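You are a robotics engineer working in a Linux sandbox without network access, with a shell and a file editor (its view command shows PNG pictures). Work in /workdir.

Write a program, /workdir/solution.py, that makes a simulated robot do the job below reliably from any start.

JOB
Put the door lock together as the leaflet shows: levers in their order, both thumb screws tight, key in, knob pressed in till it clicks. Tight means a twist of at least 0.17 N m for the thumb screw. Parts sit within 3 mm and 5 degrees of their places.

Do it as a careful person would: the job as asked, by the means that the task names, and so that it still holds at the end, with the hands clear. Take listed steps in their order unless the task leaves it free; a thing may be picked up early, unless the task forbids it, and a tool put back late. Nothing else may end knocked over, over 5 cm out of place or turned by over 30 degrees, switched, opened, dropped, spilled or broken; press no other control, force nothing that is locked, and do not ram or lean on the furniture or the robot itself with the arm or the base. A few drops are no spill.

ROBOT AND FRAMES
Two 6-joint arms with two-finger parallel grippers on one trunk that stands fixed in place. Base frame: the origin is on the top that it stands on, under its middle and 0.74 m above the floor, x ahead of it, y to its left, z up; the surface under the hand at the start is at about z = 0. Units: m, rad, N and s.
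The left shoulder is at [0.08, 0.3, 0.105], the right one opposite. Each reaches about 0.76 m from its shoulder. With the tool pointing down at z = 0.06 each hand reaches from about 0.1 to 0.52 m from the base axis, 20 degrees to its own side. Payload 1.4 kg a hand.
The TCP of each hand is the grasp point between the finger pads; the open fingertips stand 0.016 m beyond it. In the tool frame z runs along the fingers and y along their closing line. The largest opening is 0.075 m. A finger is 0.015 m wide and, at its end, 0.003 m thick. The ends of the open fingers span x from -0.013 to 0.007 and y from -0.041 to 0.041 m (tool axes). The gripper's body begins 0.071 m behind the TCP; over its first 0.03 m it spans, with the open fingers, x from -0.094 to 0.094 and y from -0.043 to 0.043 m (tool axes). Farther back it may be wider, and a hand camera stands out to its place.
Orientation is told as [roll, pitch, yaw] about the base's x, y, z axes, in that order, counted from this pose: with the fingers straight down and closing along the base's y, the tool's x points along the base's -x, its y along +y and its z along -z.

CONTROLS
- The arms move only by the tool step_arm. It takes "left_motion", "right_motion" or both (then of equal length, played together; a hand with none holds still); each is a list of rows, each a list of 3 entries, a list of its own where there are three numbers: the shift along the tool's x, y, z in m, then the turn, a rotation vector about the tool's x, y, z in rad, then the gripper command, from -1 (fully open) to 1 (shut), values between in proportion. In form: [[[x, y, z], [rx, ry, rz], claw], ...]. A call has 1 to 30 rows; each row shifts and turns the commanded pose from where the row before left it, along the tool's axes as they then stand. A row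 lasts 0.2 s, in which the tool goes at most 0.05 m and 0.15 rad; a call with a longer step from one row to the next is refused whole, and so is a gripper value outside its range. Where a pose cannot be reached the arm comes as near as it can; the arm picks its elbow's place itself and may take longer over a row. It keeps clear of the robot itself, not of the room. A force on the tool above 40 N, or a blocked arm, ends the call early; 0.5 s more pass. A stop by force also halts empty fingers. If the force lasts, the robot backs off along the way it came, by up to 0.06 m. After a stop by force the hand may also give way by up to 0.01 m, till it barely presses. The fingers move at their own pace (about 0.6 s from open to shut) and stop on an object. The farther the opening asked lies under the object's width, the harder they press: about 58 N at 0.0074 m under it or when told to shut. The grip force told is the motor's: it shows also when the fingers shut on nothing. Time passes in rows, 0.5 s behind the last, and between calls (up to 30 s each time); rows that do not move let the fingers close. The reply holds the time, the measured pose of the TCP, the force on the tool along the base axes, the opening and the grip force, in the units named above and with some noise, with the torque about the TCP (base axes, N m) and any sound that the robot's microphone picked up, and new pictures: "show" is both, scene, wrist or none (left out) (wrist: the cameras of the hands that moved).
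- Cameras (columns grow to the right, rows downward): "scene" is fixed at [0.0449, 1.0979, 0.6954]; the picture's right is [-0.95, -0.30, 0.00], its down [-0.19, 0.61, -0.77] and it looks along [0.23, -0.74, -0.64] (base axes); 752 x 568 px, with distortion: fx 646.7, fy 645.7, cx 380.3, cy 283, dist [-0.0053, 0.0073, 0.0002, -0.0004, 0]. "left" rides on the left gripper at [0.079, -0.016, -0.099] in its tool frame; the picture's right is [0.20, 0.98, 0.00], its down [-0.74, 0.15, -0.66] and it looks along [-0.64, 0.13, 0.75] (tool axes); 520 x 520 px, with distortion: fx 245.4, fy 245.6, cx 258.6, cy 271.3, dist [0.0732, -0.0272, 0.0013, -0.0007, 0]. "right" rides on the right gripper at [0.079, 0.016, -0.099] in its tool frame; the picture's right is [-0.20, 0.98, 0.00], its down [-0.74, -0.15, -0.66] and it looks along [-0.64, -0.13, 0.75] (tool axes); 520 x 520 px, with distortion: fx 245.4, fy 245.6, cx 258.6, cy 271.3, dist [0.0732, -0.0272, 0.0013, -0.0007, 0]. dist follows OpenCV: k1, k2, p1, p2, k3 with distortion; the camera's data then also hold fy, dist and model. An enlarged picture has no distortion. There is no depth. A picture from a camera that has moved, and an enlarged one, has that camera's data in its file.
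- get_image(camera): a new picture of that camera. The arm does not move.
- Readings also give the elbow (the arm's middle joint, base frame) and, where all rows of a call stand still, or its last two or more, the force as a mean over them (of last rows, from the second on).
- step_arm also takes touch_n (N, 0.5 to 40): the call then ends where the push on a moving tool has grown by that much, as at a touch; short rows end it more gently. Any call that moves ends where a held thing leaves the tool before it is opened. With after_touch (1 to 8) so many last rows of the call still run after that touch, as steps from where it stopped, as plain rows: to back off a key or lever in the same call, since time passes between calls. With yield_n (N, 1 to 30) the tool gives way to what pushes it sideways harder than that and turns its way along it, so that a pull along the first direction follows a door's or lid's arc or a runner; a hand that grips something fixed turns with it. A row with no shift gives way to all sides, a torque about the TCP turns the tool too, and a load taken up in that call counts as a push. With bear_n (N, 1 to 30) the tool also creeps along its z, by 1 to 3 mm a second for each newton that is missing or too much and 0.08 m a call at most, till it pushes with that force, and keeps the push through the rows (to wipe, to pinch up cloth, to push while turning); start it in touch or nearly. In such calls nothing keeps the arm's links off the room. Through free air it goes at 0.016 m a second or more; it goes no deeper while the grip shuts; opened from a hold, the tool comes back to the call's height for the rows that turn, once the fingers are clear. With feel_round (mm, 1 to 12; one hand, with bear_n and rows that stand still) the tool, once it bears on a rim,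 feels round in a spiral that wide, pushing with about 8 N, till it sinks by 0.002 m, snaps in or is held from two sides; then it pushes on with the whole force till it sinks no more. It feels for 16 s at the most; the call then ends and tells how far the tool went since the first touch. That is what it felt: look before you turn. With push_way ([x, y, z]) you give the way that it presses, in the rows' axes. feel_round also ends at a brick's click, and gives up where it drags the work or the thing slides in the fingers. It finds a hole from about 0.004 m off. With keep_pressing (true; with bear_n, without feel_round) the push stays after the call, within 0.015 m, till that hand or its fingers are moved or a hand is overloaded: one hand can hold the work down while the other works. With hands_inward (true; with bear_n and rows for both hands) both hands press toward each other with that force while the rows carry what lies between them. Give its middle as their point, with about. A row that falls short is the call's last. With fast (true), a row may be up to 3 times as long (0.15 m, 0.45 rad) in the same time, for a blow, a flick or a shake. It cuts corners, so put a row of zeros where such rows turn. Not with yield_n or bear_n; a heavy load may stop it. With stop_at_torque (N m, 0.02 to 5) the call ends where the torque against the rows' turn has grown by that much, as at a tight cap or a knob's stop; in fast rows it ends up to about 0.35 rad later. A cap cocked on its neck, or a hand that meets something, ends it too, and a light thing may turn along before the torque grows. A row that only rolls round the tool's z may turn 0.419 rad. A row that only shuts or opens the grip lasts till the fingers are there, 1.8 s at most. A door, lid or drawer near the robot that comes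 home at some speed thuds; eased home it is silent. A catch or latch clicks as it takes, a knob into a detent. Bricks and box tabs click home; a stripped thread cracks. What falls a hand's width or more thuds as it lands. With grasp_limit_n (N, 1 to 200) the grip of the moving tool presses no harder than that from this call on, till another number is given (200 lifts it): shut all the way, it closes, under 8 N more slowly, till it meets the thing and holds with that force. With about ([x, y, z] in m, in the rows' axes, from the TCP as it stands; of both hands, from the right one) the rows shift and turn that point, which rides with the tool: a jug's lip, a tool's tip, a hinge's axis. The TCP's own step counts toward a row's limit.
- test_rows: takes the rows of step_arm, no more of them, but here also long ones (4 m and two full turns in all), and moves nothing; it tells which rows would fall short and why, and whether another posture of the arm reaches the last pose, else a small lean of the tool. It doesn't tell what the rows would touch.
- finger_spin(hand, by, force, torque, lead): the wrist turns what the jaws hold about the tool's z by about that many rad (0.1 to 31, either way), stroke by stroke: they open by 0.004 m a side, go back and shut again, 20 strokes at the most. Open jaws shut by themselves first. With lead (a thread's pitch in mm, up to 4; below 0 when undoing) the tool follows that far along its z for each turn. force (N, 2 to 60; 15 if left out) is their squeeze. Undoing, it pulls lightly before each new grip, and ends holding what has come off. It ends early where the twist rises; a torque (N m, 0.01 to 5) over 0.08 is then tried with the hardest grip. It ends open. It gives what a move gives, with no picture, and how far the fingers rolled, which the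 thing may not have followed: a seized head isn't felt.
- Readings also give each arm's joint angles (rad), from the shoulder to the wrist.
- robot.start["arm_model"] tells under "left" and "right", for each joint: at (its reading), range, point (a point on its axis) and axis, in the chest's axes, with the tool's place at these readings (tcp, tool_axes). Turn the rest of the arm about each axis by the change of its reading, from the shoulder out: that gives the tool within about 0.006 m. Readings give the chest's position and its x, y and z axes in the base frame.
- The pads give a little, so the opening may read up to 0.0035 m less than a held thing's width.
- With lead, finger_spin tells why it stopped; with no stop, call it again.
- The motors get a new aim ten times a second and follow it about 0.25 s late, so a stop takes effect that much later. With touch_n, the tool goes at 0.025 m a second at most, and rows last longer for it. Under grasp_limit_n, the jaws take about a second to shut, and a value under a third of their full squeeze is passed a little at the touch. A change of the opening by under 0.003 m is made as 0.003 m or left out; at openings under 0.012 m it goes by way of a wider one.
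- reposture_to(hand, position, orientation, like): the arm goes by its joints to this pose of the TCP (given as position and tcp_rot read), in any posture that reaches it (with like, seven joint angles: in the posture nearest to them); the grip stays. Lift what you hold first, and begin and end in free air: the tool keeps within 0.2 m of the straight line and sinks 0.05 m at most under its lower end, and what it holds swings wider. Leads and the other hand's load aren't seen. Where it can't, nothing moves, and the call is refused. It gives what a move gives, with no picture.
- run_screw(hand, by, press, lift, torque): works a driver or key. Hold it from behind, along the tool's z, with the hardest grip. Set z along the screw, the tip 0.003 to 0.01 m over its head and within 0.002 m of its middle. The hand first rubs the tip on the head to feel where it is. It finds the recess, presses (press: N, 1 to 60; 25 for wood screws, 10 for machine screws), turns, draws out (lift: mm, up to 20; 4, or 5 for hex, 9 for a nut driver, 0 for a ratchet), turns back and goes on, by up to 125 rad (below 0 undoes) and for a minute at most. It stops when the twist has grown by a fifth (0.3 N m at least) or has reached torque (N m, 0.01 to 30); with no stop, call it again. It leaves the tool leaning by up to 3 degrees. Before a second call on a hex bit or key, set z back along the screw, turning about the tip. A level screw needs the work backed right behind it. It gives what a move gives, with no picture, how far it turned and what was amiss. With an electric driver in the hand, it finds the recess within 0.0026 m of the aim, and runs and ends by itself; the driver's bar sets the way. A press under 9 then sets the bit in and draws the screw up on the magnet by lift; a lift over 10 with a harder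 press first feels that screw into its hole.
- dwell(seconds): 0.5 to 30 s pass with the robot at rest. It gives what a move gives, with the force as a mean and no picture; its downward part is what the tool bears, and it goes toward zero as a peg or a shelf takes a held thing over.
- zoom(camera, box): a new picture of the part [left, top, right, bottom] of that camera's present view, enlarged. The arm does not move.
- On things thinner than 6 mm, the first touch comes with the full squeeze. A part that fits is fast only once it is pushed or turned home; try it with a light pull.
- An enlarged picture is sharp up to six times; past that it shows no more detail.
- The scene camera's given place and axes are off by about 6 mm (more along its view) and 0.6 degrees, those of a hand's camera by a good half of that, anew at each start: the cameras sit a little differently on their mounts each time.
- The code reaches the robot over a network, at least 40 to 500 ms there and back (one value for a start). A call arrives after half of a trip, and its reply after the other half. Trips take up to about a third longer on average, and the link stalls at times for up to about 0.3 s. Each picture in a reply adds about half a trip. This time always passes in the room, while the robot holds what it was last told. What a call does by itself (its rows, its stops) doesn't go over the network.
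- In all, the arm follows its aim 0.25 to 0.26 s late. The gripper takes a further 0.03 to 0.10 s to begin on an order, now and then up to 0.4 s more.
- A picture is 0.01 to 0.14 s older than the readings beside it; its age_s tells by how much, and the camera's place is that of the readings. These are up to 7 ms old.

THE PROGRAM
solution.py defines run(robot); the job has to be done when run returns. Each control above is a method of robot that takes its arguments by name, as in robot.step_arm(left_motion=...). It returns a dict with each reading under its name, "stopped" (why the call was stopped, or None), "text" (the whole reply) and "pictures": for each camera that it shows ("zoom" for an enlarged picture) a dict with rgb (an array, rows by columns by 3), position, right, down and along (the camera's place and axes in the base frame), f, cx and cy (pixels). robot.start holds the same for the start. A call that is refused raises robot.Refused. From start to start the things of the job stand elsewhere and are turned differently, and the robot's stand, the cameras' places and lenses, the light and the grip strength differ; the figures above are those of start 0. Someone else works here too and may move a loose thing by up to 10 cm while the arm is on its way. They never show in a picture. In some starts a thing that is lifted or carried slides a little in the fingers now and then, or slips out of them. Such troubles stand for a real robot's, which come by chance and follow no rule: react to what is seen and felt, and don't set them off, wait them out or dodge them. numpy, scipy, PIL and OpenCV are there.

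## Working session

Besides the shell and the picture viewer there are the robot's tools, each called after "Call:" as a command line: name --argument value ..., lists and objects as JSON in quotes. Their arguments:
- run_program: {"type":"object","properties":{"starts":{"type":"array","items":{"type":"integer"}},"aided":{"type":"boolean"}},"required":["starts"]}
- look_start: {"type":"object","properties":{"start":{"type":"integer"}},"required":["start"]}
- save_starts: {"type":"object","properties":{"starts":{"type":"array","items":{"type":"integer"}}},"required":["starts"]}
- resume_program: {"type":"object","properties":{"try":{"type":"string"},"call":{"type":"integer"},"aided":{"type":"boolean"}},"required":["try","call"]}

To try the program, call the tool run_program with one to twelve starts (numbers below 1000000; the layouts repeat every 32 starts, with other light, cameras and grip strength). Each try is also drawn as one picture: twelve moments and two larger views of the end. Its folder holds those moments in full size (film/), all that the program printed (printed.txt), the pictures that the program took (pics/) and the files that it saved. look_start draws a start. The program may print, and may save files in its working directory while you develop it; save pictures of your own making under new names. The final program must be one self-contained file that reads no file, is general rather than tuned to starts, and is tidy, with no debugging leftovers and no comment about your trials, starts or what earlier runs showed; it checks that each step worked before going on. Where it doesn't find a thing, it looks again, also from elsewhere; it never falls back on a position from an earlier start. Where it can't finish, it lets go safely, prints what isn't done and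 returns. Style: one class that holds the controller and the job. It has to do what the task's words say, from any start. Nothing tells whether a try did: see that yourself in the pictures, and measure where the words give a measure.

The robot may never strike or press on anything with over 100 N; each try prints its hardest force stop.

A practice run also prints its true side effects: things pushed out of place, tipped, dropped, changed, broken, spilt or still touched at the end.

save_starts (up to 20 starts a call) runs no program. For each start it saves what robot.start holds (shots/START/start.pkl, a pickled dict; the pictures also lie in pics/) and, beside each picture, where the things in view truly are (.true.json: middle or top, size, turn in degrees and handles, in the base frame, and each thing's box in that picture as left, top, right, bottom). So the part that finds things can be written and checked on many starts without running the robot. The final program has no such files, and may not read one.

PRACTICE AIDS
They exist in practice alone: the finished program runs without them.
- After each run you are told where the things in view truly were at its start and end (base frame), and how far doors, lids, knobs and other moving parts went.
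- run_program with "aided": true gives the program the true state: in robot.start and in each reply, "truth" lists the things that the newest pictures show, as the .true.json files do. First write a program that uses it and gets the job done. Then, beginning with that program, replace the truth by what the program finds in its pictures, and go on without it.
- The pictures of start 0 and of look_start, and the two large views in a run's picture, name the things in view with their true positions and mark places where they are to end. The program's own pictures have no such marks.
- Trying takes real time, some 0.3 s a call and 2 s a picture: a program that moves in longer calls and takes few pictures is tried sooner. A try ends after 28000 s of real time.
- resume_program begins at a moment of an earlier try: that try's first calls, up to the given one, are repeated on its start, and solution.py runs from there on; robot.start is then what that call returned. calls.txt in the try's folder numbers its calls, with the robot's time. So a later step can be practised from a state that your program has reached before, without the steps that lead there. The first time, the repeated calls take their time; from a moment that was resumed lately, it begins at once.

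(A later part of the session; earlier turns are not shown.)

```bash
cd /workdir
cat src/p0_head.py src/p1_shapes.py; sed -n 1,75p src/p2_parts.py; sed -n 93,119p src/p2_parts.py
```

```text
"""Puts the door lock together with the left arm, guided by its hand camera.

Things are found by fitting their known edges to the pictures. The lock case is the frame of reference
(origin under its middle, x toward the bolt ends, z up); each sight of it also corrects the arm's model.
"""
from functools import lru_cache
from types import SimpleNamespace as NS

import cv2
import numpy as np
from scipy import ndimage
from scipy.spatial import cKDTree
from scipy.spatial.transform import Rotation

MM, DEG = 1e-3, np.pi / 180
X, Y, Z = np.eye(3)


# ---------------------------------------------------------------- poses

def unit(v):
    v = np.asarray(v, float)
    return v / np.maximum(np.linalg.norm(v, axis=-1, keepdims=True), 1e-12)


def norm(v):
    return np.linalg.norm(v, axis=-1)


def turn(vector):
    vector = np.array(vector, float)
    return Rotation.from_rotvec(vector.reshape(-1, 3)).as_matrix().reshape(vector.shape + (3,))


def turn_of(p):
    return Rotation.from_matrix(p[..., :3, :3].reshape(-1, 3, 3)).as_rotvec().reshape(p.shape[:-2] + (3,))


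def pose(place=(0, 0, 0), axes=np.eye(3)):
    out = np.zeros(np.broadcast_shapes(np.shape(place)[:-1], np.shape(axes)[:-2]) + (4, 4))
    out[..., :3, :3], out[..., :3, 3], out[..., 3, 3] = axes, place, 1
    return out


def spun(vector):
    return pose(axes=turn(vector))


def inv(p):
    back = np.swapaxes(p[..., :3, :3], -1, -2)
    return pose(-(back @ p[..., :3, 3:])[..., 0], back)


def carry(p, points):
    """Points given in a pose's frame (or in each of several poses), in the outer frame."""
    points = np.asarray(points)
    return points @ np.swapaxes(p[..., :3, :3], -1, -2) + (p[..., None, :3, 3] if points.ndim > 1 else p[..., :3, 3])


def nudged(p, twist, pivot):
    """The pose turned about a pivot and shifted, both in the outer frame."""
    return pose(pivot + twist[..., :3], turn(twist[..., 3:])) @ pose(-pivot) @ p


def twist_to(p, q, pivot):
    """The twist about a pivot that takes pose p to pose q."""
    change = pose(-pivot) @ q @ inv(p) @ pose(pivot)
    return np.concatenate([change[..., :3, 3], turn_of(change)], -1)


def lean_of(tool):
    """The angle between a tool's fingers and straight down."""
    return np.arccos(np.clip(-tool[..., 2, 2], -1, 1))


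def squared_up(axes):
    u, _, v = np.linalg.svd(axes)
    return u @ v


def spread(shift, angle, most=np.inf):
    """An information matrix from standard deviations in mm and degrees, each up to a limit."""
    return np.diag(np.minimum(np.r_[np.broadcast_to(shift, 3) * MM, np.broadcast_to(angle, 3) * DEG], most) ** -2.0)


def loosened(info, doubt):
    """What a fit tells about the same pose in another view, given the doubt between the views."""
    return np.linalg.inv(3 * np.linalg.inv(info) + np.linalg.inv(doubt))


# ---------------------------------------------------------------- shapes, drawn in mm

def rect(x0, x1, y0, y1):
    return [(x0, y0), (x1, y0), (x1, y1), (x0, y1)]


def prism(ring, z0, z1, cut=False, top=None):
    """An upright solid over a ring of corners; `top` is the ring at z1 if it tapers."""
    low, high = np.c_[ring, np.full(len(ring), z0)], np.c_[ring if top is None else top, np.full(len(ring), z1)]
    return NS(kind='prism', low=low * 1.0, high=high * 1.0, cut=cut, hull=np.vstack([low, high]))


def lathe(profile, at=(0, 0), cut=False):
    """An upright round solid from its (radius, height) profile, listed from the bottom up."""
    profile = np.array(profile, float)
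    hull = [(at[0] + s * r, at[1] + s * r, z) for r, z in profile for s in (-1, 1)]
    return NS(kind='lathe', profile=profile, at=np.array([*at, 0.0]), cut=cut, hull=np.array(hull))


def wire(line, radius):
    """A round wire along closely spaced points."""
    return NS(kind='wire', line=line, radius=radius, cut=False, hull=np.vstack([line - radius, line + radius]))


def post(x, y, a, b, z0, z1, z2, chamfer):
    body, tip = (rect(x - a + c, x + a - c, y - b + c, y + b - c) for c in (0, chamfer))
    return [prism(body, z0, z1), prism(body, z1, z2, top=tip)]


def within(solid, p):
    if solid.kind == 'wire':
        return cKDTree(solid.line).query(p, distance_upper_bound=solid.radius)[0] < solid.radius
    if solid.kind == 'lathe':
        r, z = solid.profile.T
        return norm((p - solid.at)[:, :2]) < np.interp(p[:, 2], z + 1e-6 * np.arange(len(z)), r, left=-1, right=-1)
    x, y, z = p.T
    t = (z - solid.low[0, 2]) / (solid.high[0, 2] - solid.low[0, 2])
    corners = [low[:2, None] + t * (high - low)[:2, None] for low, high in zip(solid.low, solid.high)]
    odd = np.zeros(len(p), bool)
    for (ax, ay), (bx, by) in zip(corners, corners[1:] + corners[:1]):
        odd ^= ((ay > y) != (by > y)) & (((x - ax) * (by - ay) - (y - ay) * (bx - ax)) * (by - ay) < 0)
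    return odd & (t > 0) & (t < 1)


def filled(solids, points):
    out = np.zeros(len(points), bool)
    for solid in solids:
        near = np.flatnonzero(((points > solid.hull.min(0)) & (points < solid.hull.max(0))).all(1))
        out[near[within(solid, points[near])]] = not solid.cut
    return out


def along(a, b, pitch):
    n = max(1, round(norm(b - a) / pitch))
    return a + np.outer((np.arange(n) + 0.5) / n, b - a)


def solid_edges(solid, pitch):
    """Samples of a solid's edges (point, direction) and of its round sides (centre, axis, radius, slope)."""
    edges, sides = [], []
    if solid.kind == 'prism':
        ways = unit(np.roll(solid.low, -1, 0) - solid.low)
        sharp = np.sum(ways * np.roll(ways, 1, 0), 1) < 0.8
        lines = [pair for ring in (solid.low, solid.high) for pair in zip(ring, np.roll(ring, -1, 0))]
        for a, b in lines + list(zip(solid.low[sharp], solid.high[sharp])):
            edges += [(*p, *unit(b - a)) for p in along(a, b, pitch)]
    elif solid.kind == 'lathe':
        line = np.vstack([(0, solid.profile[0, 1]), solid.profile, (0, solid.profile[-1, 1])])
        ways = unit(np.diff(line, axis=0))
        for (r, z), before, after in zip(solid.profile, ways, ways[1:]):
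            if before @ after < 0.8:
                for a in np.linspace(0, 2 * np.pi, max(12, int(2 * np.pi * r / pitch)), endpoint=False):
                    edges.append((*solid.at + (r * np.cos(a), r * np.sin(a), z), -np.sin(a), np.cos(a), 0))
        for a, b, way in zip(solid.profile, solid.profile[1:], ways[1:]):
            if way[1] > 0.1 and not solid.cut:
                sides += [(*solid.at + z * Z, *Z, r, -way[0] / way[1]) for r, z in along(a, b, pitch)]
    else:
        every = max(1, round(pitch / norm(solid.line[1] - solid.line[0])))
        sides = [(*p, *way, solid.radius, 0) for p, way in zip(solid.line, unit(np.gradient(solid.line, axis=0)))][::every]
    return np.reshape(edges, (-1, 6)), np.reshape(sides, (-1, 8))


def build(solids, pitch=1.2, cell=0.5):
    """A shape (m): its edges and round sides for finding it, its filling and skin for sight and clearance."""
    edges, sides = (np.vstack(each) for each in zip(*(solid_edges(s, pitch) for s in solids)))
    across = unit(np.cross(edges[:, 3:], (0.37, 0.53, 0.76)))
    angles = np.linspace(0, 2 * np.pi, 24, endpoint=False)[:, None, None]
    ring = np.cos(angles) * across + np.sin(angles) * np.cross(edges[:, 3:], across)
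    share = filled(solids, (edges[:, :3] + 0.2 * ring).reshape(-1, 3)).reshape(24, -1).sum(0)
    edges = edges[(share > 1) & (share < 23) & (np.abs(share - 12) > 1)]
    hull = np.vstack([s.hull for s in solids if not s.cut])
    low, high = hull.min(0), hull.max(0)
    shape = NS(edge=edges[:, :3] * MM, way=edges[:, 3:], centre=sides[:, :3] * MM, axis=sides[:, 3:6],
               radius=sides[:, 6] * MM, slope=sides[:, 7], low=low * MM, high=high * MM, cell=cell * MM,
               middle=(low + high) / 2 * MM, size=norm(high - low) * MM, core=None, members=())
    if cell:
        corner = low - 1.13 * cell
        grid = np.zeros(np.ceil((high - corner) / cell + 1).astype(int), bool)
        for solid in solids:
            first, last = (np.clip((v - corner) / cell, 0, np.array(grid.shape) - 1).astype(int)
                           for v in (solid.hull.min(0), solid.hull.max(0)))
            for k in range(first[2], last[2] + 1):
                cells = np.mgrid[first[0]:last[0] + 1, first[1]:last[1] + 1, k:k + 1].reshape(3, -1).T
                grid[tuple(cells[within(solid, corner + (cells + 0.5) * cell)].T)] = not solid.cut
        shape.corner, shape.core = corner * MM, ndimage.binary_erosion(grid)
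        skin = (corner + (np.argwhere(grid & ~shape.core) + 0.5) * cell) * MM
        shape.tree, shape.skin = cKDTree(thinned(skin, MM)), thinned(skin, 3 * MM)
    return shape


def thinned(points, spacing):
    cells = np.floor((points - points.min(0)) / spacing).astype(np.int64)
    return points[np.unique(cells @ (1, 1 << 20, 1 << 40), return_index=True)[1]]


def block(x0, x1, y0, y1, z0, z1):
    return build([prism(rect(x0, x1, y0, y1), z0, z1)], pitch=3, cell=0)


def joined(members, middle, size):
    """One shape out of several (shape, pose), for finding them together."""
    return NS(members=members, middle=middle, size=size)


def in_core(shape, cells):
    return shape.core.ravel()[np.ravel_multi_index(cells.astype(np.int32).T, shape.core.shape, mode='clip')]


def distance(shape, points, most):
    """How far the points lie from the shape, up to a limit."""
    out = norm(np.maximum(np.maximum(shape.low - points, points - shape.high), 0))
    near = out < most
    if shape.core is not None and near.any():
        outside = ~in_core(shape, (points[near] - shape.corner) / shape.cell)
        out[near] = np.minimum(shape.tree.query(points[near], distance_upper_bound=most)[0] - shape.cell / 2, most) * outside
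    return np.minimum(out, most)


def hidden(shape, points, eye):
    """Which points the shape hides from the eye (all in the shape's frame)."""
    rays = unit(eye - points) + 1e-12
    a, b = (shape.low - points) / rays, (shape.high - points) / rays
    first, leave = np.minimum(a, b).max(1), np.minimum(np.maximum(a, b).min(1), norm(eye - points))
    enter = np.maximum(first, 0.5 * MM)
    if shape.core is None:
        return (leave > enter + MM) & ((first > -MM / 2) | (shape.high[2] > 0))  # what seems sunk in the board lies on it
    out, live = np.zeros(len(points), bool), np.flatnonzero(leave > enter)
    start = ((points + rays * np.minimum(enter, 1)[:, None] - shape.corner) / shape.cell).astype(np.float32)
    rays, left, steps = rays.astype(np.float32), (leave - enter) / shape.cell, np.arange(0, 36, 1.5, dtype=np.float32)
    while len(live):
        out[live] = in_core(shape, start[live, None] + rays[live, None] * steps[:, None]).any(0)
        steps = steps + 36
        live = live[~out[live] & (left[live] > steps[0])]
    return out


def in_sight(points, eye, things):
    """Which points none of the things (shape, pose) hides."""
    out = np.ones(len(points), bool)
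    if len(points):
        way = unit(points.mean(0) - eye)
        cone = np.arccos(np.clip(unit(points - eye) @ way, -1, 1).min())
    for shape, place in things:
        middle = carry(place, shape.middle) - eye
        if out.any() and np.arccos(min(unit(middle) @ way, 1)) < cone + 2 * np.arctan(shape.size / 2 / norm(middle)):
            out[out] = ~hidden(shape, carry(inv(place), points[out]), carry(inv(place), eye))
    return out


def outline(shape, place, eye, others=(), most=None):
    """The shape's edge points that the eye sees, with the normals of their planes of sight, in the outer frame."""
    if shape.members:
        each = [(member, place @ where) for member, where in shape.members]
        found = [outline(*it, eye, [*others, *each[:i], *each[i + 1:]], most) for i, it in enumerate(each)]
        return tuple(np.vstack(v) for v in zip(*found))
    e = carry(inv(place), eye)
    every = 1 + (len(shape.edge) + 2 * len(shape.radius)) // most if most else 1
    points = shape.edge[::every]
    normals = np.cross(unit(points - e), shape.way[::every])
    keep = norm(normals) > 0.25
    points, normals = points[keep], unit(normals[keep])
    if len(shape.radius):
        centre, axis, radius, slope = (v[::every] for v in (shape.centre, shape.axis, shape.radius, shape.slope))
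        height = np.sum((e - centre) * axis, 1)
        out = e - centre - height[:, None] * axis
        cos = ((radius - slope * height) / np.maximum(norm(out), 1e-9))[:, None]
        keep = np.abs(cos[:, 0]) < 0.97
        aside = np.sqrt(1 - np.minimum(cos ** 2, 1)) * np.cross(axis, unit(out))
        for side in (cos * unit(out) + aside, cos * unit(out) - aside):
            points = np.vstack([points, (centre + radius[:, None] * side)[keep]])
            normals = np.vstack([normals, unit(side + slope[:, None] * axis)[keep]])
    keep = ~hidden(shape, points, e)
    points, normals = carry(place, points[keep]), normals[keep] @ place[:3, :3].T
    keep = in_sight(points, eye, others)
    return points[keep], normals[keep]


# ---------------------------------------------------------------- the lock, its board and the hand

PILLARS = ((-58, -2), (52, 2))
SPINDLE, KEYHOLE = (-20, 26), (-5, -41)
TABLE = -12 * MM
TIP = 16 * MM
LEAFLET = pose((-0.08, 0.18, -0.009), turn(-29 * DEG * X))  # about where its near lower corner stands


def tipped(roll, pitch):
    return turn(Y * pitch * DEG) @ turn(X * roll * DEG)


def case_solids():
    solids = [prism(rect(-75.75, 75.75, -51.8, 51.8), 0, 27), prism(rect(-72, 72, -48.1, 48.1), 7, 27, cut=True),
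              prism(rect(72, 75.75, 14.2, 37.8), 7, 27, cut=True), prism(rect(72, 75.75, -34.7, -9.3), 7, 27, cut=True),
              lathe([(8.2, 4), (8.2, 7)], SPINDLE, cut=True), lathe([(4, 4), (4, 7)], KEYHOLE, cut=True),
              lathe([(7, 7), (7, 10.2), (2.95, 10.2), (2.95, 24.6), (1.9, 26.6)], (-55, -22)),
              *post(18, -22, 2.95, 2.95, 7, 25.2, 26.5, 1.3)]
    for at in PILLARS:
        solids += [lathe([(5.9, 7), (5.9, 26.15)], at), lathe([(2.9, 10), (2.9, 26.15)], at, cut=True)]
    for y in (18.4, 33.6):
        solids += [prism(rect(21, 29, y - 2.95, y + 2.95), 7, 16.6), prism(rect(-72, -60.2, y - 1.5, y + 1.5), 7, 14.5)]
    return solids


def latch_solids():
    return [prism(rect(-67.5, -5.2, -20.8, 20.8), 0, 11.9), prism(rect(-63.3, -10.5, -17.25, 17.25), 0, 11.9, cut=True),
            prism(rect(-5.2, 33.4, -3.8, 3.8), 0, 11.9),
            prism([(33.4, -10.7), (55.2, -10.7), (67.2, 8), (67.2, 10.7), (33.4, 10.7)], 0, 18.8)]


def follower_solids():
    return [lathe([(7.5, 0), (7.5, 3), (8.95, 3), (8.95, 22.8), (7.45, 22.8), (7.45, 26.8), (6.6, 28)]),
            prism(rect(-4.33, 4.33, -4.33, 4.33), 0, 28, cut=True),
            prism(rect(-16.9, -12.5, -13.9, 13.9), 3.1, 14.9), prism(rect(-12.5, -5, -4.05, 4.05), 3.1, 14.9)]


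def spring_solids():
    return [lathe([(5.5, -11.7), (5.5, 11.7)])]  # the full turns; the wire's ends stand out by 1.3 more


def dead_bolt_solids():
    return [prism(rect(-62.5, 25.1, -11.9, 11.9), 0, 3.85), prism(rect(25.1, 62.3, -11.9, 11.9), 0, 18.9),
            prism(rect(-13.2, -2.6, -3.77, 3.77), 0, 3.85, cut=True)]


def lever_solids(belly, notch):
    def corner(x, y, start):
        return [(x + 4.9 * np.cos(a), y + 4.9 * np.sin(a)) for a in (start + np.linspace(0, 90, 5)) * DEG]

    ring = (corner(-45.1, -6.1, 180) + [(-10.4, -11), (-0.3, belly), (17.8, belly), (26, -11)]
            + corner(45.1, -6.1, 270) + corner(45.1, 6.1, 0) + corner(-45.1, 6.1, 90))
    return [prism(ring, 0, 4.35), lathe([(3.65, 0), (3.65, 4.35)], (-41, 0), cut=True),
            prism(rect(24.4, 39.4, -4.15, 4.15), 0, 4.35, cut=True), prism(rect(39, 45, notch - 2.07, notch + 2.07), 0, 4.35, cut=True)]


def cover_solids():
    x, y = KEYHOLE
    return [prism(rect(-75.8, 75.8, -51.8, 51.8), 0, 3), lathe([(14.8, 3), (14.8, 15)], SPINDLE),
            lathe([(8.9, 0), (8.9, 15)], SPINDLE, cut=True), lathe([(3.9, 0), (3.9, 3)], KEYHOLE, cut=True),
            prism(rect(-18.5, x, y - 2.35, y + 2.35), 0, 3, cut=True),
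            *(lathe([(3.5, 0), (3.5, 3)], at, cut=True) for at in PILLARS)]


def screw_solids():
    return [lathe([(2.5, 0), (2.5, 11.2), (11.35, 11.2), (11.35, 23.4), (9.9, 25)])]


def key_solids():
    a = np.linspace(0, 2 * np.pi, 300)
    return [lathe([(3, 0), (3, 51)]), prism(rect(-12.5, -2, -1.7, 1.7), 4, 20),
            wire(np.c_[10.65 * np.sin(a), 0 * a, 62 - 10.65 * np.cos(a)], 2.4)]




FINGER = np.array([(16, -5.7, 5.7, 0, 2.9), (-11, -29.2, 6.3, 0.76, 7.3), (-40, -54.3, 6.6, 2.5, 19),
                   (-54, -80, 7, 3, 26), (-71, -95, 7, 3, 30)])  # z, then x from .. to, then y from .. to


def finger_shape(side):
    rings = [rect(x0, x1, side * y0, side * y1) for _, x0, x1, y0, y1 in FINGER]
    shape = build([prism(rings[i + 1], FINGER[i + 1, 0], FINGER[i, 0], top=rings[i]) for i in range(4)], cell=0.8)
    plain = shape.edge[:, 2] > -36 * MM
    shape.edge, shape.way = shape.edge[plain], shape.way[plain]
    return shape


@lru_cache
def hand_points(opening):
    """Points (m) on the fingers, the gripper's body and the camera in the tool's frame, with the room each needs."""
    points = []
    for z in (16, 14, 11.5, 9, 6, 3, 0, -4, -8, -13, -19, -26, -34, -43, -54, -64):
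        x0, x1, y0, y1 = (np.interp(-z, -FINGER[:, 0], column) for column in FINGER.T[1:])
        for x in np.linspace(x0, x1, 5 if z > -10 else 7):
            points += [(x, side * (opening / MM / 2 + y), z, (16 - z) / 14) for y in (y0, y1) for side in (-1, 1)]
    points += [(x, y, z, 8) for x in np.linspace(-93, 7, 8) for y in np.linspace(-43, 43, 7) for z in (-72, -98)]
    points += [(x, -16, -99, 20) for x in (30, 55, 79)] + [(-82, 0, -110, 20), (-44, 0, -125, 38)]
    return np.array(points) * MM
```

```bash
cd /workdir; cat src/p3_vision.py; sed -n 463,470p src/p6_work.py; cat src/p7_job.py
```

```text
# ---------------------------------------------------------------- pictures

def pose_of(picture):
    return pose(picture['position'], squared_up(np.c_[picture['right'], picture['down'], picture['along']]))


def make_view(picture):
    """A picture without distortion, its camera's pose and the strength and direction of its edges."""
    rgb, f, centre = picture['rgb'], picture['f'], np.array([picture['cx'], picture['cy']])
    if 'dist' in picture:
        lens, plain = (np.array([[f, 0, centre[0]], [0, fy, centre[1]], [0, 0, 1]]) for fy in (picture['fy'], f))
        rgb = cv2.undistort(rgb, lens, np.array(picture['dist'], float), None, plain)
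    tensor = edge_tensor(rgb)
    noise = max(float(np.sqrt(np.median(tensor[..., 0] + tensor[..., 2]))), 0.002)
    return NS(rgb=rgb, f=f, centre=centre, pose=pose_of(picture), tool=None, tensor=tensor / noise ** 2, noise=noise, blur=1.2,
              mask=np.pad(np.ones(np.array(rgb.shape[:2]) - 6, np.uint8), 3), maps={})


def edge_tensor(rgb):
    level = cv2.GaussianBlur(rgb.astype(np.float32), (0, 0), 0.7)
    local = cv2.GaussianBlur(level, (0, 0), 4) + 40
    gx, gy = (cv2.Scharr(level, -1, *d, scale=1 / 32) / local for d in ((1, 0), (0, 1)))
    return np.dstack([(gx * gx).mean(2), (gx * gy).mean(2), (gy * gy).mean(2)])


def altered(view, **changes):
    return NS(**{**vars(view), 'maps': {}, **changes})


def blanked(view, mask, points, radius):
    """A view that shows only what a mask leaves, and nothing within so many pixels of some points."""
    mask = mask & view.mask
    for x, y in project(view, points)[0].clip(-99, 9999):
        cv2.circle(mask, (int(x), int(y)), int(radius), 0, -1)
    return altered(view, mask=mask, tensor=view.tensor * mask[..., None])


def px_per_mm(view, point):
    return view.f * MM / max(project(view, point)[1], 0.05)


def disc(width):
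    return cv2.getStructuringElement(cv2.MORPH_ELLIPSE, (int(width) | 1,) * 2)


def sharp(view):
    """Which pixels lie on a sharp edge."""
    return (view.tensor[..., 0] + view.tensor[..., 2] > max(0.03 / view.noise, 4.5) ** 2).astype(np.uint8)


def coiled(view, point):
    """A view that shows only the patches full of fine edges, as a coil spring makes them."""
    scale, size = px_per_mm(view, point), np.sqrt(view.tensor[..., 0] + view.tensor[..., 2])
    size = cv2.morphologyEx(cv2.morphologyEx(size, cv2.MORPH_CLOSE, disc(2.6 * scale)), cv2.MORPH_OPEN, disc(5 * scale))
    patches = size > np.maximum(0.35 * cv2.dilate(size, disc(6 * scale)), max(0.04 / view.noise, 6))
    shown = cv2.GaussianBlur(100 + 100 * patches.astype(np.float32), (0, 0), 0.6 * scale)
    return altered(view, tensor=edge_tensor(np.dstack([shown] * 3)) / 0.003 ** 2, noise=0.003, blur=max(0.35 * scale, 1.2))


def project(view, points):
    p = carry(inv(view.pose), points)
    return view.centre + view.f * p[..., :2] / np.maximum(p[..., 2:], 1e-3), p[..., 2]


def sight(view, pixels):
    """The directions in which the camera sees these pixels."""
    p = (np.asarray(pixels, float) - view.centre) / view.f
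    return unit(np.concatenate([p, np.ones_like(p[..., :1])], -1) @ view.pose[:3, :3].T)


def ground(view, pixels, height=0.0):
    """Where the rays through these pixels meet a level."""
    rays, eye = sight(view, pixels), view.pose[:3, 3]
    return eye + rays * (height - eye[2]) / np.minimum(rays[..., 2:], -0.1)


def in_picture(view, pixels):
    x, y = np.clip(np.round(pixels), 0, np.array(view.mask.shape[::-1]) - 1).astype(int).T
    return view.mask[y, x] > 0


def edge_strength(tensor, nx, ny):
    """How surely an edge with this normal lies here, from 0 to 1, and its plain contrast."""
    across = tensor[..., 0] * nx * nx + 2 * tensor[..., 1] * nx * ny + tensor[..., 2] * ny * ny
    clear = np.sqrt(np.maximum(across - 3 * (tensor[..., 0] + tensor[..., 2] - across) - 4, 0))
    return clear / (clear + 4), np.sqrt(np.maximum(across, 0))


def edge_peaks(view, points, normals, reach):
    """For each model point, the picture's edges along its normal: px per m there, their offsets (px) and weights."""
    pixels, depth = project(view, points)
    flat = normals @ view.pose[:3, :2]
    gain, flat, steps = view.f / depth / norm(flat), unit(flat), np.arange(-reach, reach + 1.0)
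    at = (pixels[:, None] + steps[:, None] * flat[:, None]).astype(np.float32)
    sure, size = edge_strength(cv2.remap(view.tensor, at, None, cv2.INTER_LINEAR), flat[:, :1], flat[:, 1:])
    a, b, c = size[:, :-2], size[:, 1:-1], size[:, 2:]
    peak = (b >= a) & (b > c)
    return gain, steps[1:-1] + np.where(peak, 0.5 * (a - c) / np.minimum(a - 2 * b + c, -1e-9), 0), sure[:, 1:-1] * peak


def refine(view, shape, place, prior, others=(), widths=(4, 2, 1, 0.7), expected=None, most=None):
    """Fit a shape's pose to the view's edges. `prior` is the information matrix of the expected pose."""
    expected = place if expected is None else expected
    pivot = carry(expected, shape.middle)
    for width in widths:
        points, normals = outline(shape, place, view.pose[:3, 3], others, most)
        keep = in_picture(view, project(view, points)[0])
        if keep.sum() < 12:
            return NS(pose=place, score=0.0, count=0, share=0.0, info=prior, points=points)
        points, normals = points[keep], normals[keep]
        gain, offsets, weights = edge_peaks(view, points, normals, int(3 * width) + 4)
        rows = np.c_[normals, np.cross(points - pivot, normals)] * gain[:, None]
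        step, pull = np.zeros(6), twist_to(place, expected, pivot)
        for _ in range(8):
            miss = offsets - (rows @ step)[:, None]
            like = weights * np.exp(-0.5 * (miss / width) ** 2)
            trust = like / (like.sum(1, keepdims=True) + 0.15) / (2 * width) ** 2
            info = (rows.T * trust.sum(1)) @ rows + prior
            step += np.linalg.solve(info, rows.T @ (trust * miss).sum(1) + prior @ (pull - step))
        place = nudged(place, step, pivot)
    score = (weights * np.exp(-0.5 * (miss / view.blur) ** 2)).max(1)
    return NS(pose=place, score=float(score.mean()), count=len(score), share=keep.mean(), info=info, points=points)


def edge_maps(view, shrink):
    """Blurred maps of the edges in each of 12 directions, at a coarser scale."""
    if shrink not in view.maps:
        maps = []
        for a in np.arange(12, dtype=np.float32) * np.float32(np.pi / 12):
            sure = edge_strength(view.tensor, np.cos(a), np.sin(a))[0]
            sure = cv2.dilate(cv2.blur(sure, (3, 3)), np.ones((shrink | 1,) * 2))[::shrink, ::shrink]
            maps.append(cv2.GaussianBlur(sure, (0, 0), 0.7))
        view.maps[shrink] = np.array(maps) - 0.5 * np.mean(maps, 0)
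    return view.maps[shrink]


def slide(view, shape, places, reach, others=(), shrink=3, level=False):
    """Shift each pose across the picture (or along the table) to where its edges fit; gives (score, pose), best first."""
    eye, out = view.pose[:3, 3], []
    r = int(np.ceil(reach * view.f / max(project(view, carry(places[0], shape.middle))[1], 0.05) / shrink))
    padded = np.pad(edge_maps(view, shrink), ((0, 0), (2 * r, 2 * r), (2 * r, 2 * r)))
    windows = np.lib.stride_tricks.sliding_window_view(padded, (2 * r + 1, 2 * r + 1), (1, 2))
    for place in places:
        points, normals = outline(shape, place, eye, others, 500)
        cells = np.round(project(view, points)[0] / shrink).astype(int) + r
        keep = ((cells >= 0) & (cells < windows.shape[2:0:-1])).all(1)
        flat = normals[keep] @ view.pose[:3, :2]
        bins = np.round(np.arctan2(flat[:, 1], flat[:, 0]) / np.pi * 12).astype(int) % 12
        total = windows[bins, cells[keep, 1], cells[keep, 0]].sum(0) / (len(points) + 10)
        middle = carry(place, shape.middle)
        best = np.array(np.unravel_index(total.argmax(), total.shape)[::-1])
        pixel = project(view, middle)[0] + (best - r) * shrink
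        if level:
            moved = pose(ground(view, pixel, middle[2]) - middle) @ place
        else:
            moved = nudged(place, np.r_[0, 0, 0, np.cross(unit(middle - eye), sight(view, pixel))], eye)
        out.append((float(total.max()), moved))
    return sorted(out, key=lambda each: -each[0])


def hue_at(view, shape, place, others):
    """The hue (degrees) of a shape's visible skin, or None where glare or greyness hides it."""
    points = carry(place, shape.skin)
    pixels = project(view, points[in_sight(points, view.pose[:3, 3], [(shape, place), *others])])[0]
    x, y = np.round(pixels[in_picture(view, pixels)]).astype(int).T
    colours = view.rgb[y, x]
    plain = (colours.max(1) < 248) & (np.ptp(colours, axis=1) > 0.2 * colours.max(1) + 5)
    if plain.sum() < max(10, 0.2 * len(plain)):
        return None
    return 2.0 * np.median(cv2.cvtColor(colours[None, plain], cv2.COLOR_RGB2HSV)[0, :, 0])


def lying_about(shape, rests, fold, spot):
    """Poses in which a shape may lie on a spot."""
    out = []
    for rest in rests:
        points = shape.skin @ rest.T
        place = pose(spot - np.r_[(rest @ shape.middle)[:2], points[:, 2].min()], rest)
        span = 2 * np.pi / (fold if abs(rest[2, 2]) > 0.99 else 1)
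        count = max(1, int(np.ceil(span * max(norm(np.ptp(points, axis=0)[:2]), 0.045) / 0.011)))
        out.append(nudged(place, np.outer(np.arange(count) * span / count, np.eye(6)[5]), spot))
    return out


            last = self.tool()[:3, 3] if taken else last
        raise Stuck(f'the {name} would not go into its place')

    # ------------------------------------------------------------ tightening and pressing

    def upright(self, tip):
        """The tool's pose with the fingers straight down, their tips at a point and the wrist unrolled."""
        tools = pose(tip + TIP * Z) @ spun(np.outer(np.arange(0, 360, 5) * DEG, Z)) @ spun(np.pi * Y)
        q, reached = self.solve(tools)
        return tools[np.argmin(np.abs(q[:, 5]) + 9 * ~reached)]

    def come_over(self, tool, opening):
        """Bring the empty hand to rest just above a pose at the lock, checking by sight."""
        self.opening = opening
        if not any(self.travel(self.above(tool, rise)) for rise in (0.03, 0.04)):
            raise Stuck('the hand found no way to the lock')
        self.anchor(self.look(self.case.middle, 0.15))
        self.settle(pose(0.014 * Z) @ tool)
        self.see_lock(self.look(self.case.middle, 0.12))
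        self.settle(pose(0.005 * Z) @ tool)

    def tighten(self, name):
        """Turn a screw down in strokes till the jaws slip on its head with enough twist. Tells whether it got tight."""
        arc = self.upright(carry(self.parts[name].seat, 0.0167 * Z)) @ spun(np.outer(np.linspace(-1.65, 1.65, 34), Z))
        self.come_over(arc[0], 0.034)
        self.shift(arc[0], 0.003, False)
        path, twists, idle, squeeze, tight = self.solve(arc)[0], [0.0], [], 40, False
        for stroke in range(24):
            if stroke:
                self.set_fingers(0, grasp_limit_n=squeeze if stroke > 2 else 15)
            self.glide(path[1:], 0.04, False)
            stopped = self.reply['stopped']
            (twists if stroke else idle).append(self.reply['left_wrist_torque'][2])  # idle strokes show the arm's own friction
            self.set_fingers(0.034, grasp_limit_n=200)
            friction = np.mean(np.abs(idle))
            tight = stroke > 3 and sorted(twists)[-2] - friction > TIGHT
            if tight or stopped:
                break
            squeeze += 8 * bool(TIGHT / 2 < twists[-1] - friction < TIGHT)
            self.glide(path[-2::-1], 0.042, False)
            idle.append(self.reply['left_wrist_torque'][2])
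            self.shake(path[0])
        self.lift(0.03 * Z)
        return tight

    def press(self, name):
        """Press on a part's top with the fingertips, ever harder, till it clicks. Tells whether it did."""
        shape, place = self.things[name]
        tool = self.upright(carry(place, shape.high[2] * Z))
        self.come_over(tool, 0.012)
        self.shift(pose(-2 * MM * Z) @ tool, 0.002, False)
        rest = self.command
        _, axes, points = self.arm(self.q)
        give = -self.jacobian(axes, points, carry(tool, TIP * Z))[2] / STIFFNESS
        for force in range(8, 37, 4):
            if not self.play(np.linspace(self.command, rest + force * give, 5)[1:]) or self.clicked:
                break
        if not self.astray:
            self.play(np.linspace(self.command, rest, 9)[1:])
        self.lift(0.025 * Z)
        return self.clicked

    # ------------------------------------------------------------ the job

    def fasten(self, name):
        """Tighten a screw that is set in; set it in anew if it does not take."""
        for _ in range(3):
            if self.tighten(name):
                self.note(name, self.parts[name].seat)
                return
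            if not self.sits(name, 7 * MM, 1.4):
                self.seated.remove(name)
                self.fit_part(name)
        raise Stuck(f'the {name} would not get tight')

    def click_in(self, name):
        if not (self.clicked or self.press(name) or self.press(name)):
            raise Stuck(f'the {name} did not click')

    def withdraw(self):
        """Set down what the hand holds and take the hand away from the lock."""
        if self.holding():
            self.lift((self.entry(self.held.name, self.tool() @ self.held.grip) + 0.012) * Z)
            self.put_down()
        self.held = None
        self.travel(self.home)

    def work(self):
        steps = [(f'put in the {name}', self.fit_part, name) for name in self.parts]
        steps[-2:-2] = [(f'tighten the {name}', self.fasten, name) for name in ('first screw', 'second screw')]
        steps.append(('press the knob in', self.click_in, 'knob'))
        try:
            self.find_lock()
            self.find_leaflet()
            self.find_parts()
            while steps:
                _, step, name = steps[0]
                step(name)
                steps.pop(0)
            print('The lock is put together.')
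        except (Stuck, self.robot.Refused) as trouble:
            print(f'Stopped: {trouble}. Not done: ' + ', '.join(step[0] for step in steps) + '.')
        self.withdraw()


def run(robot):
    Locksmith(robot).work()
```

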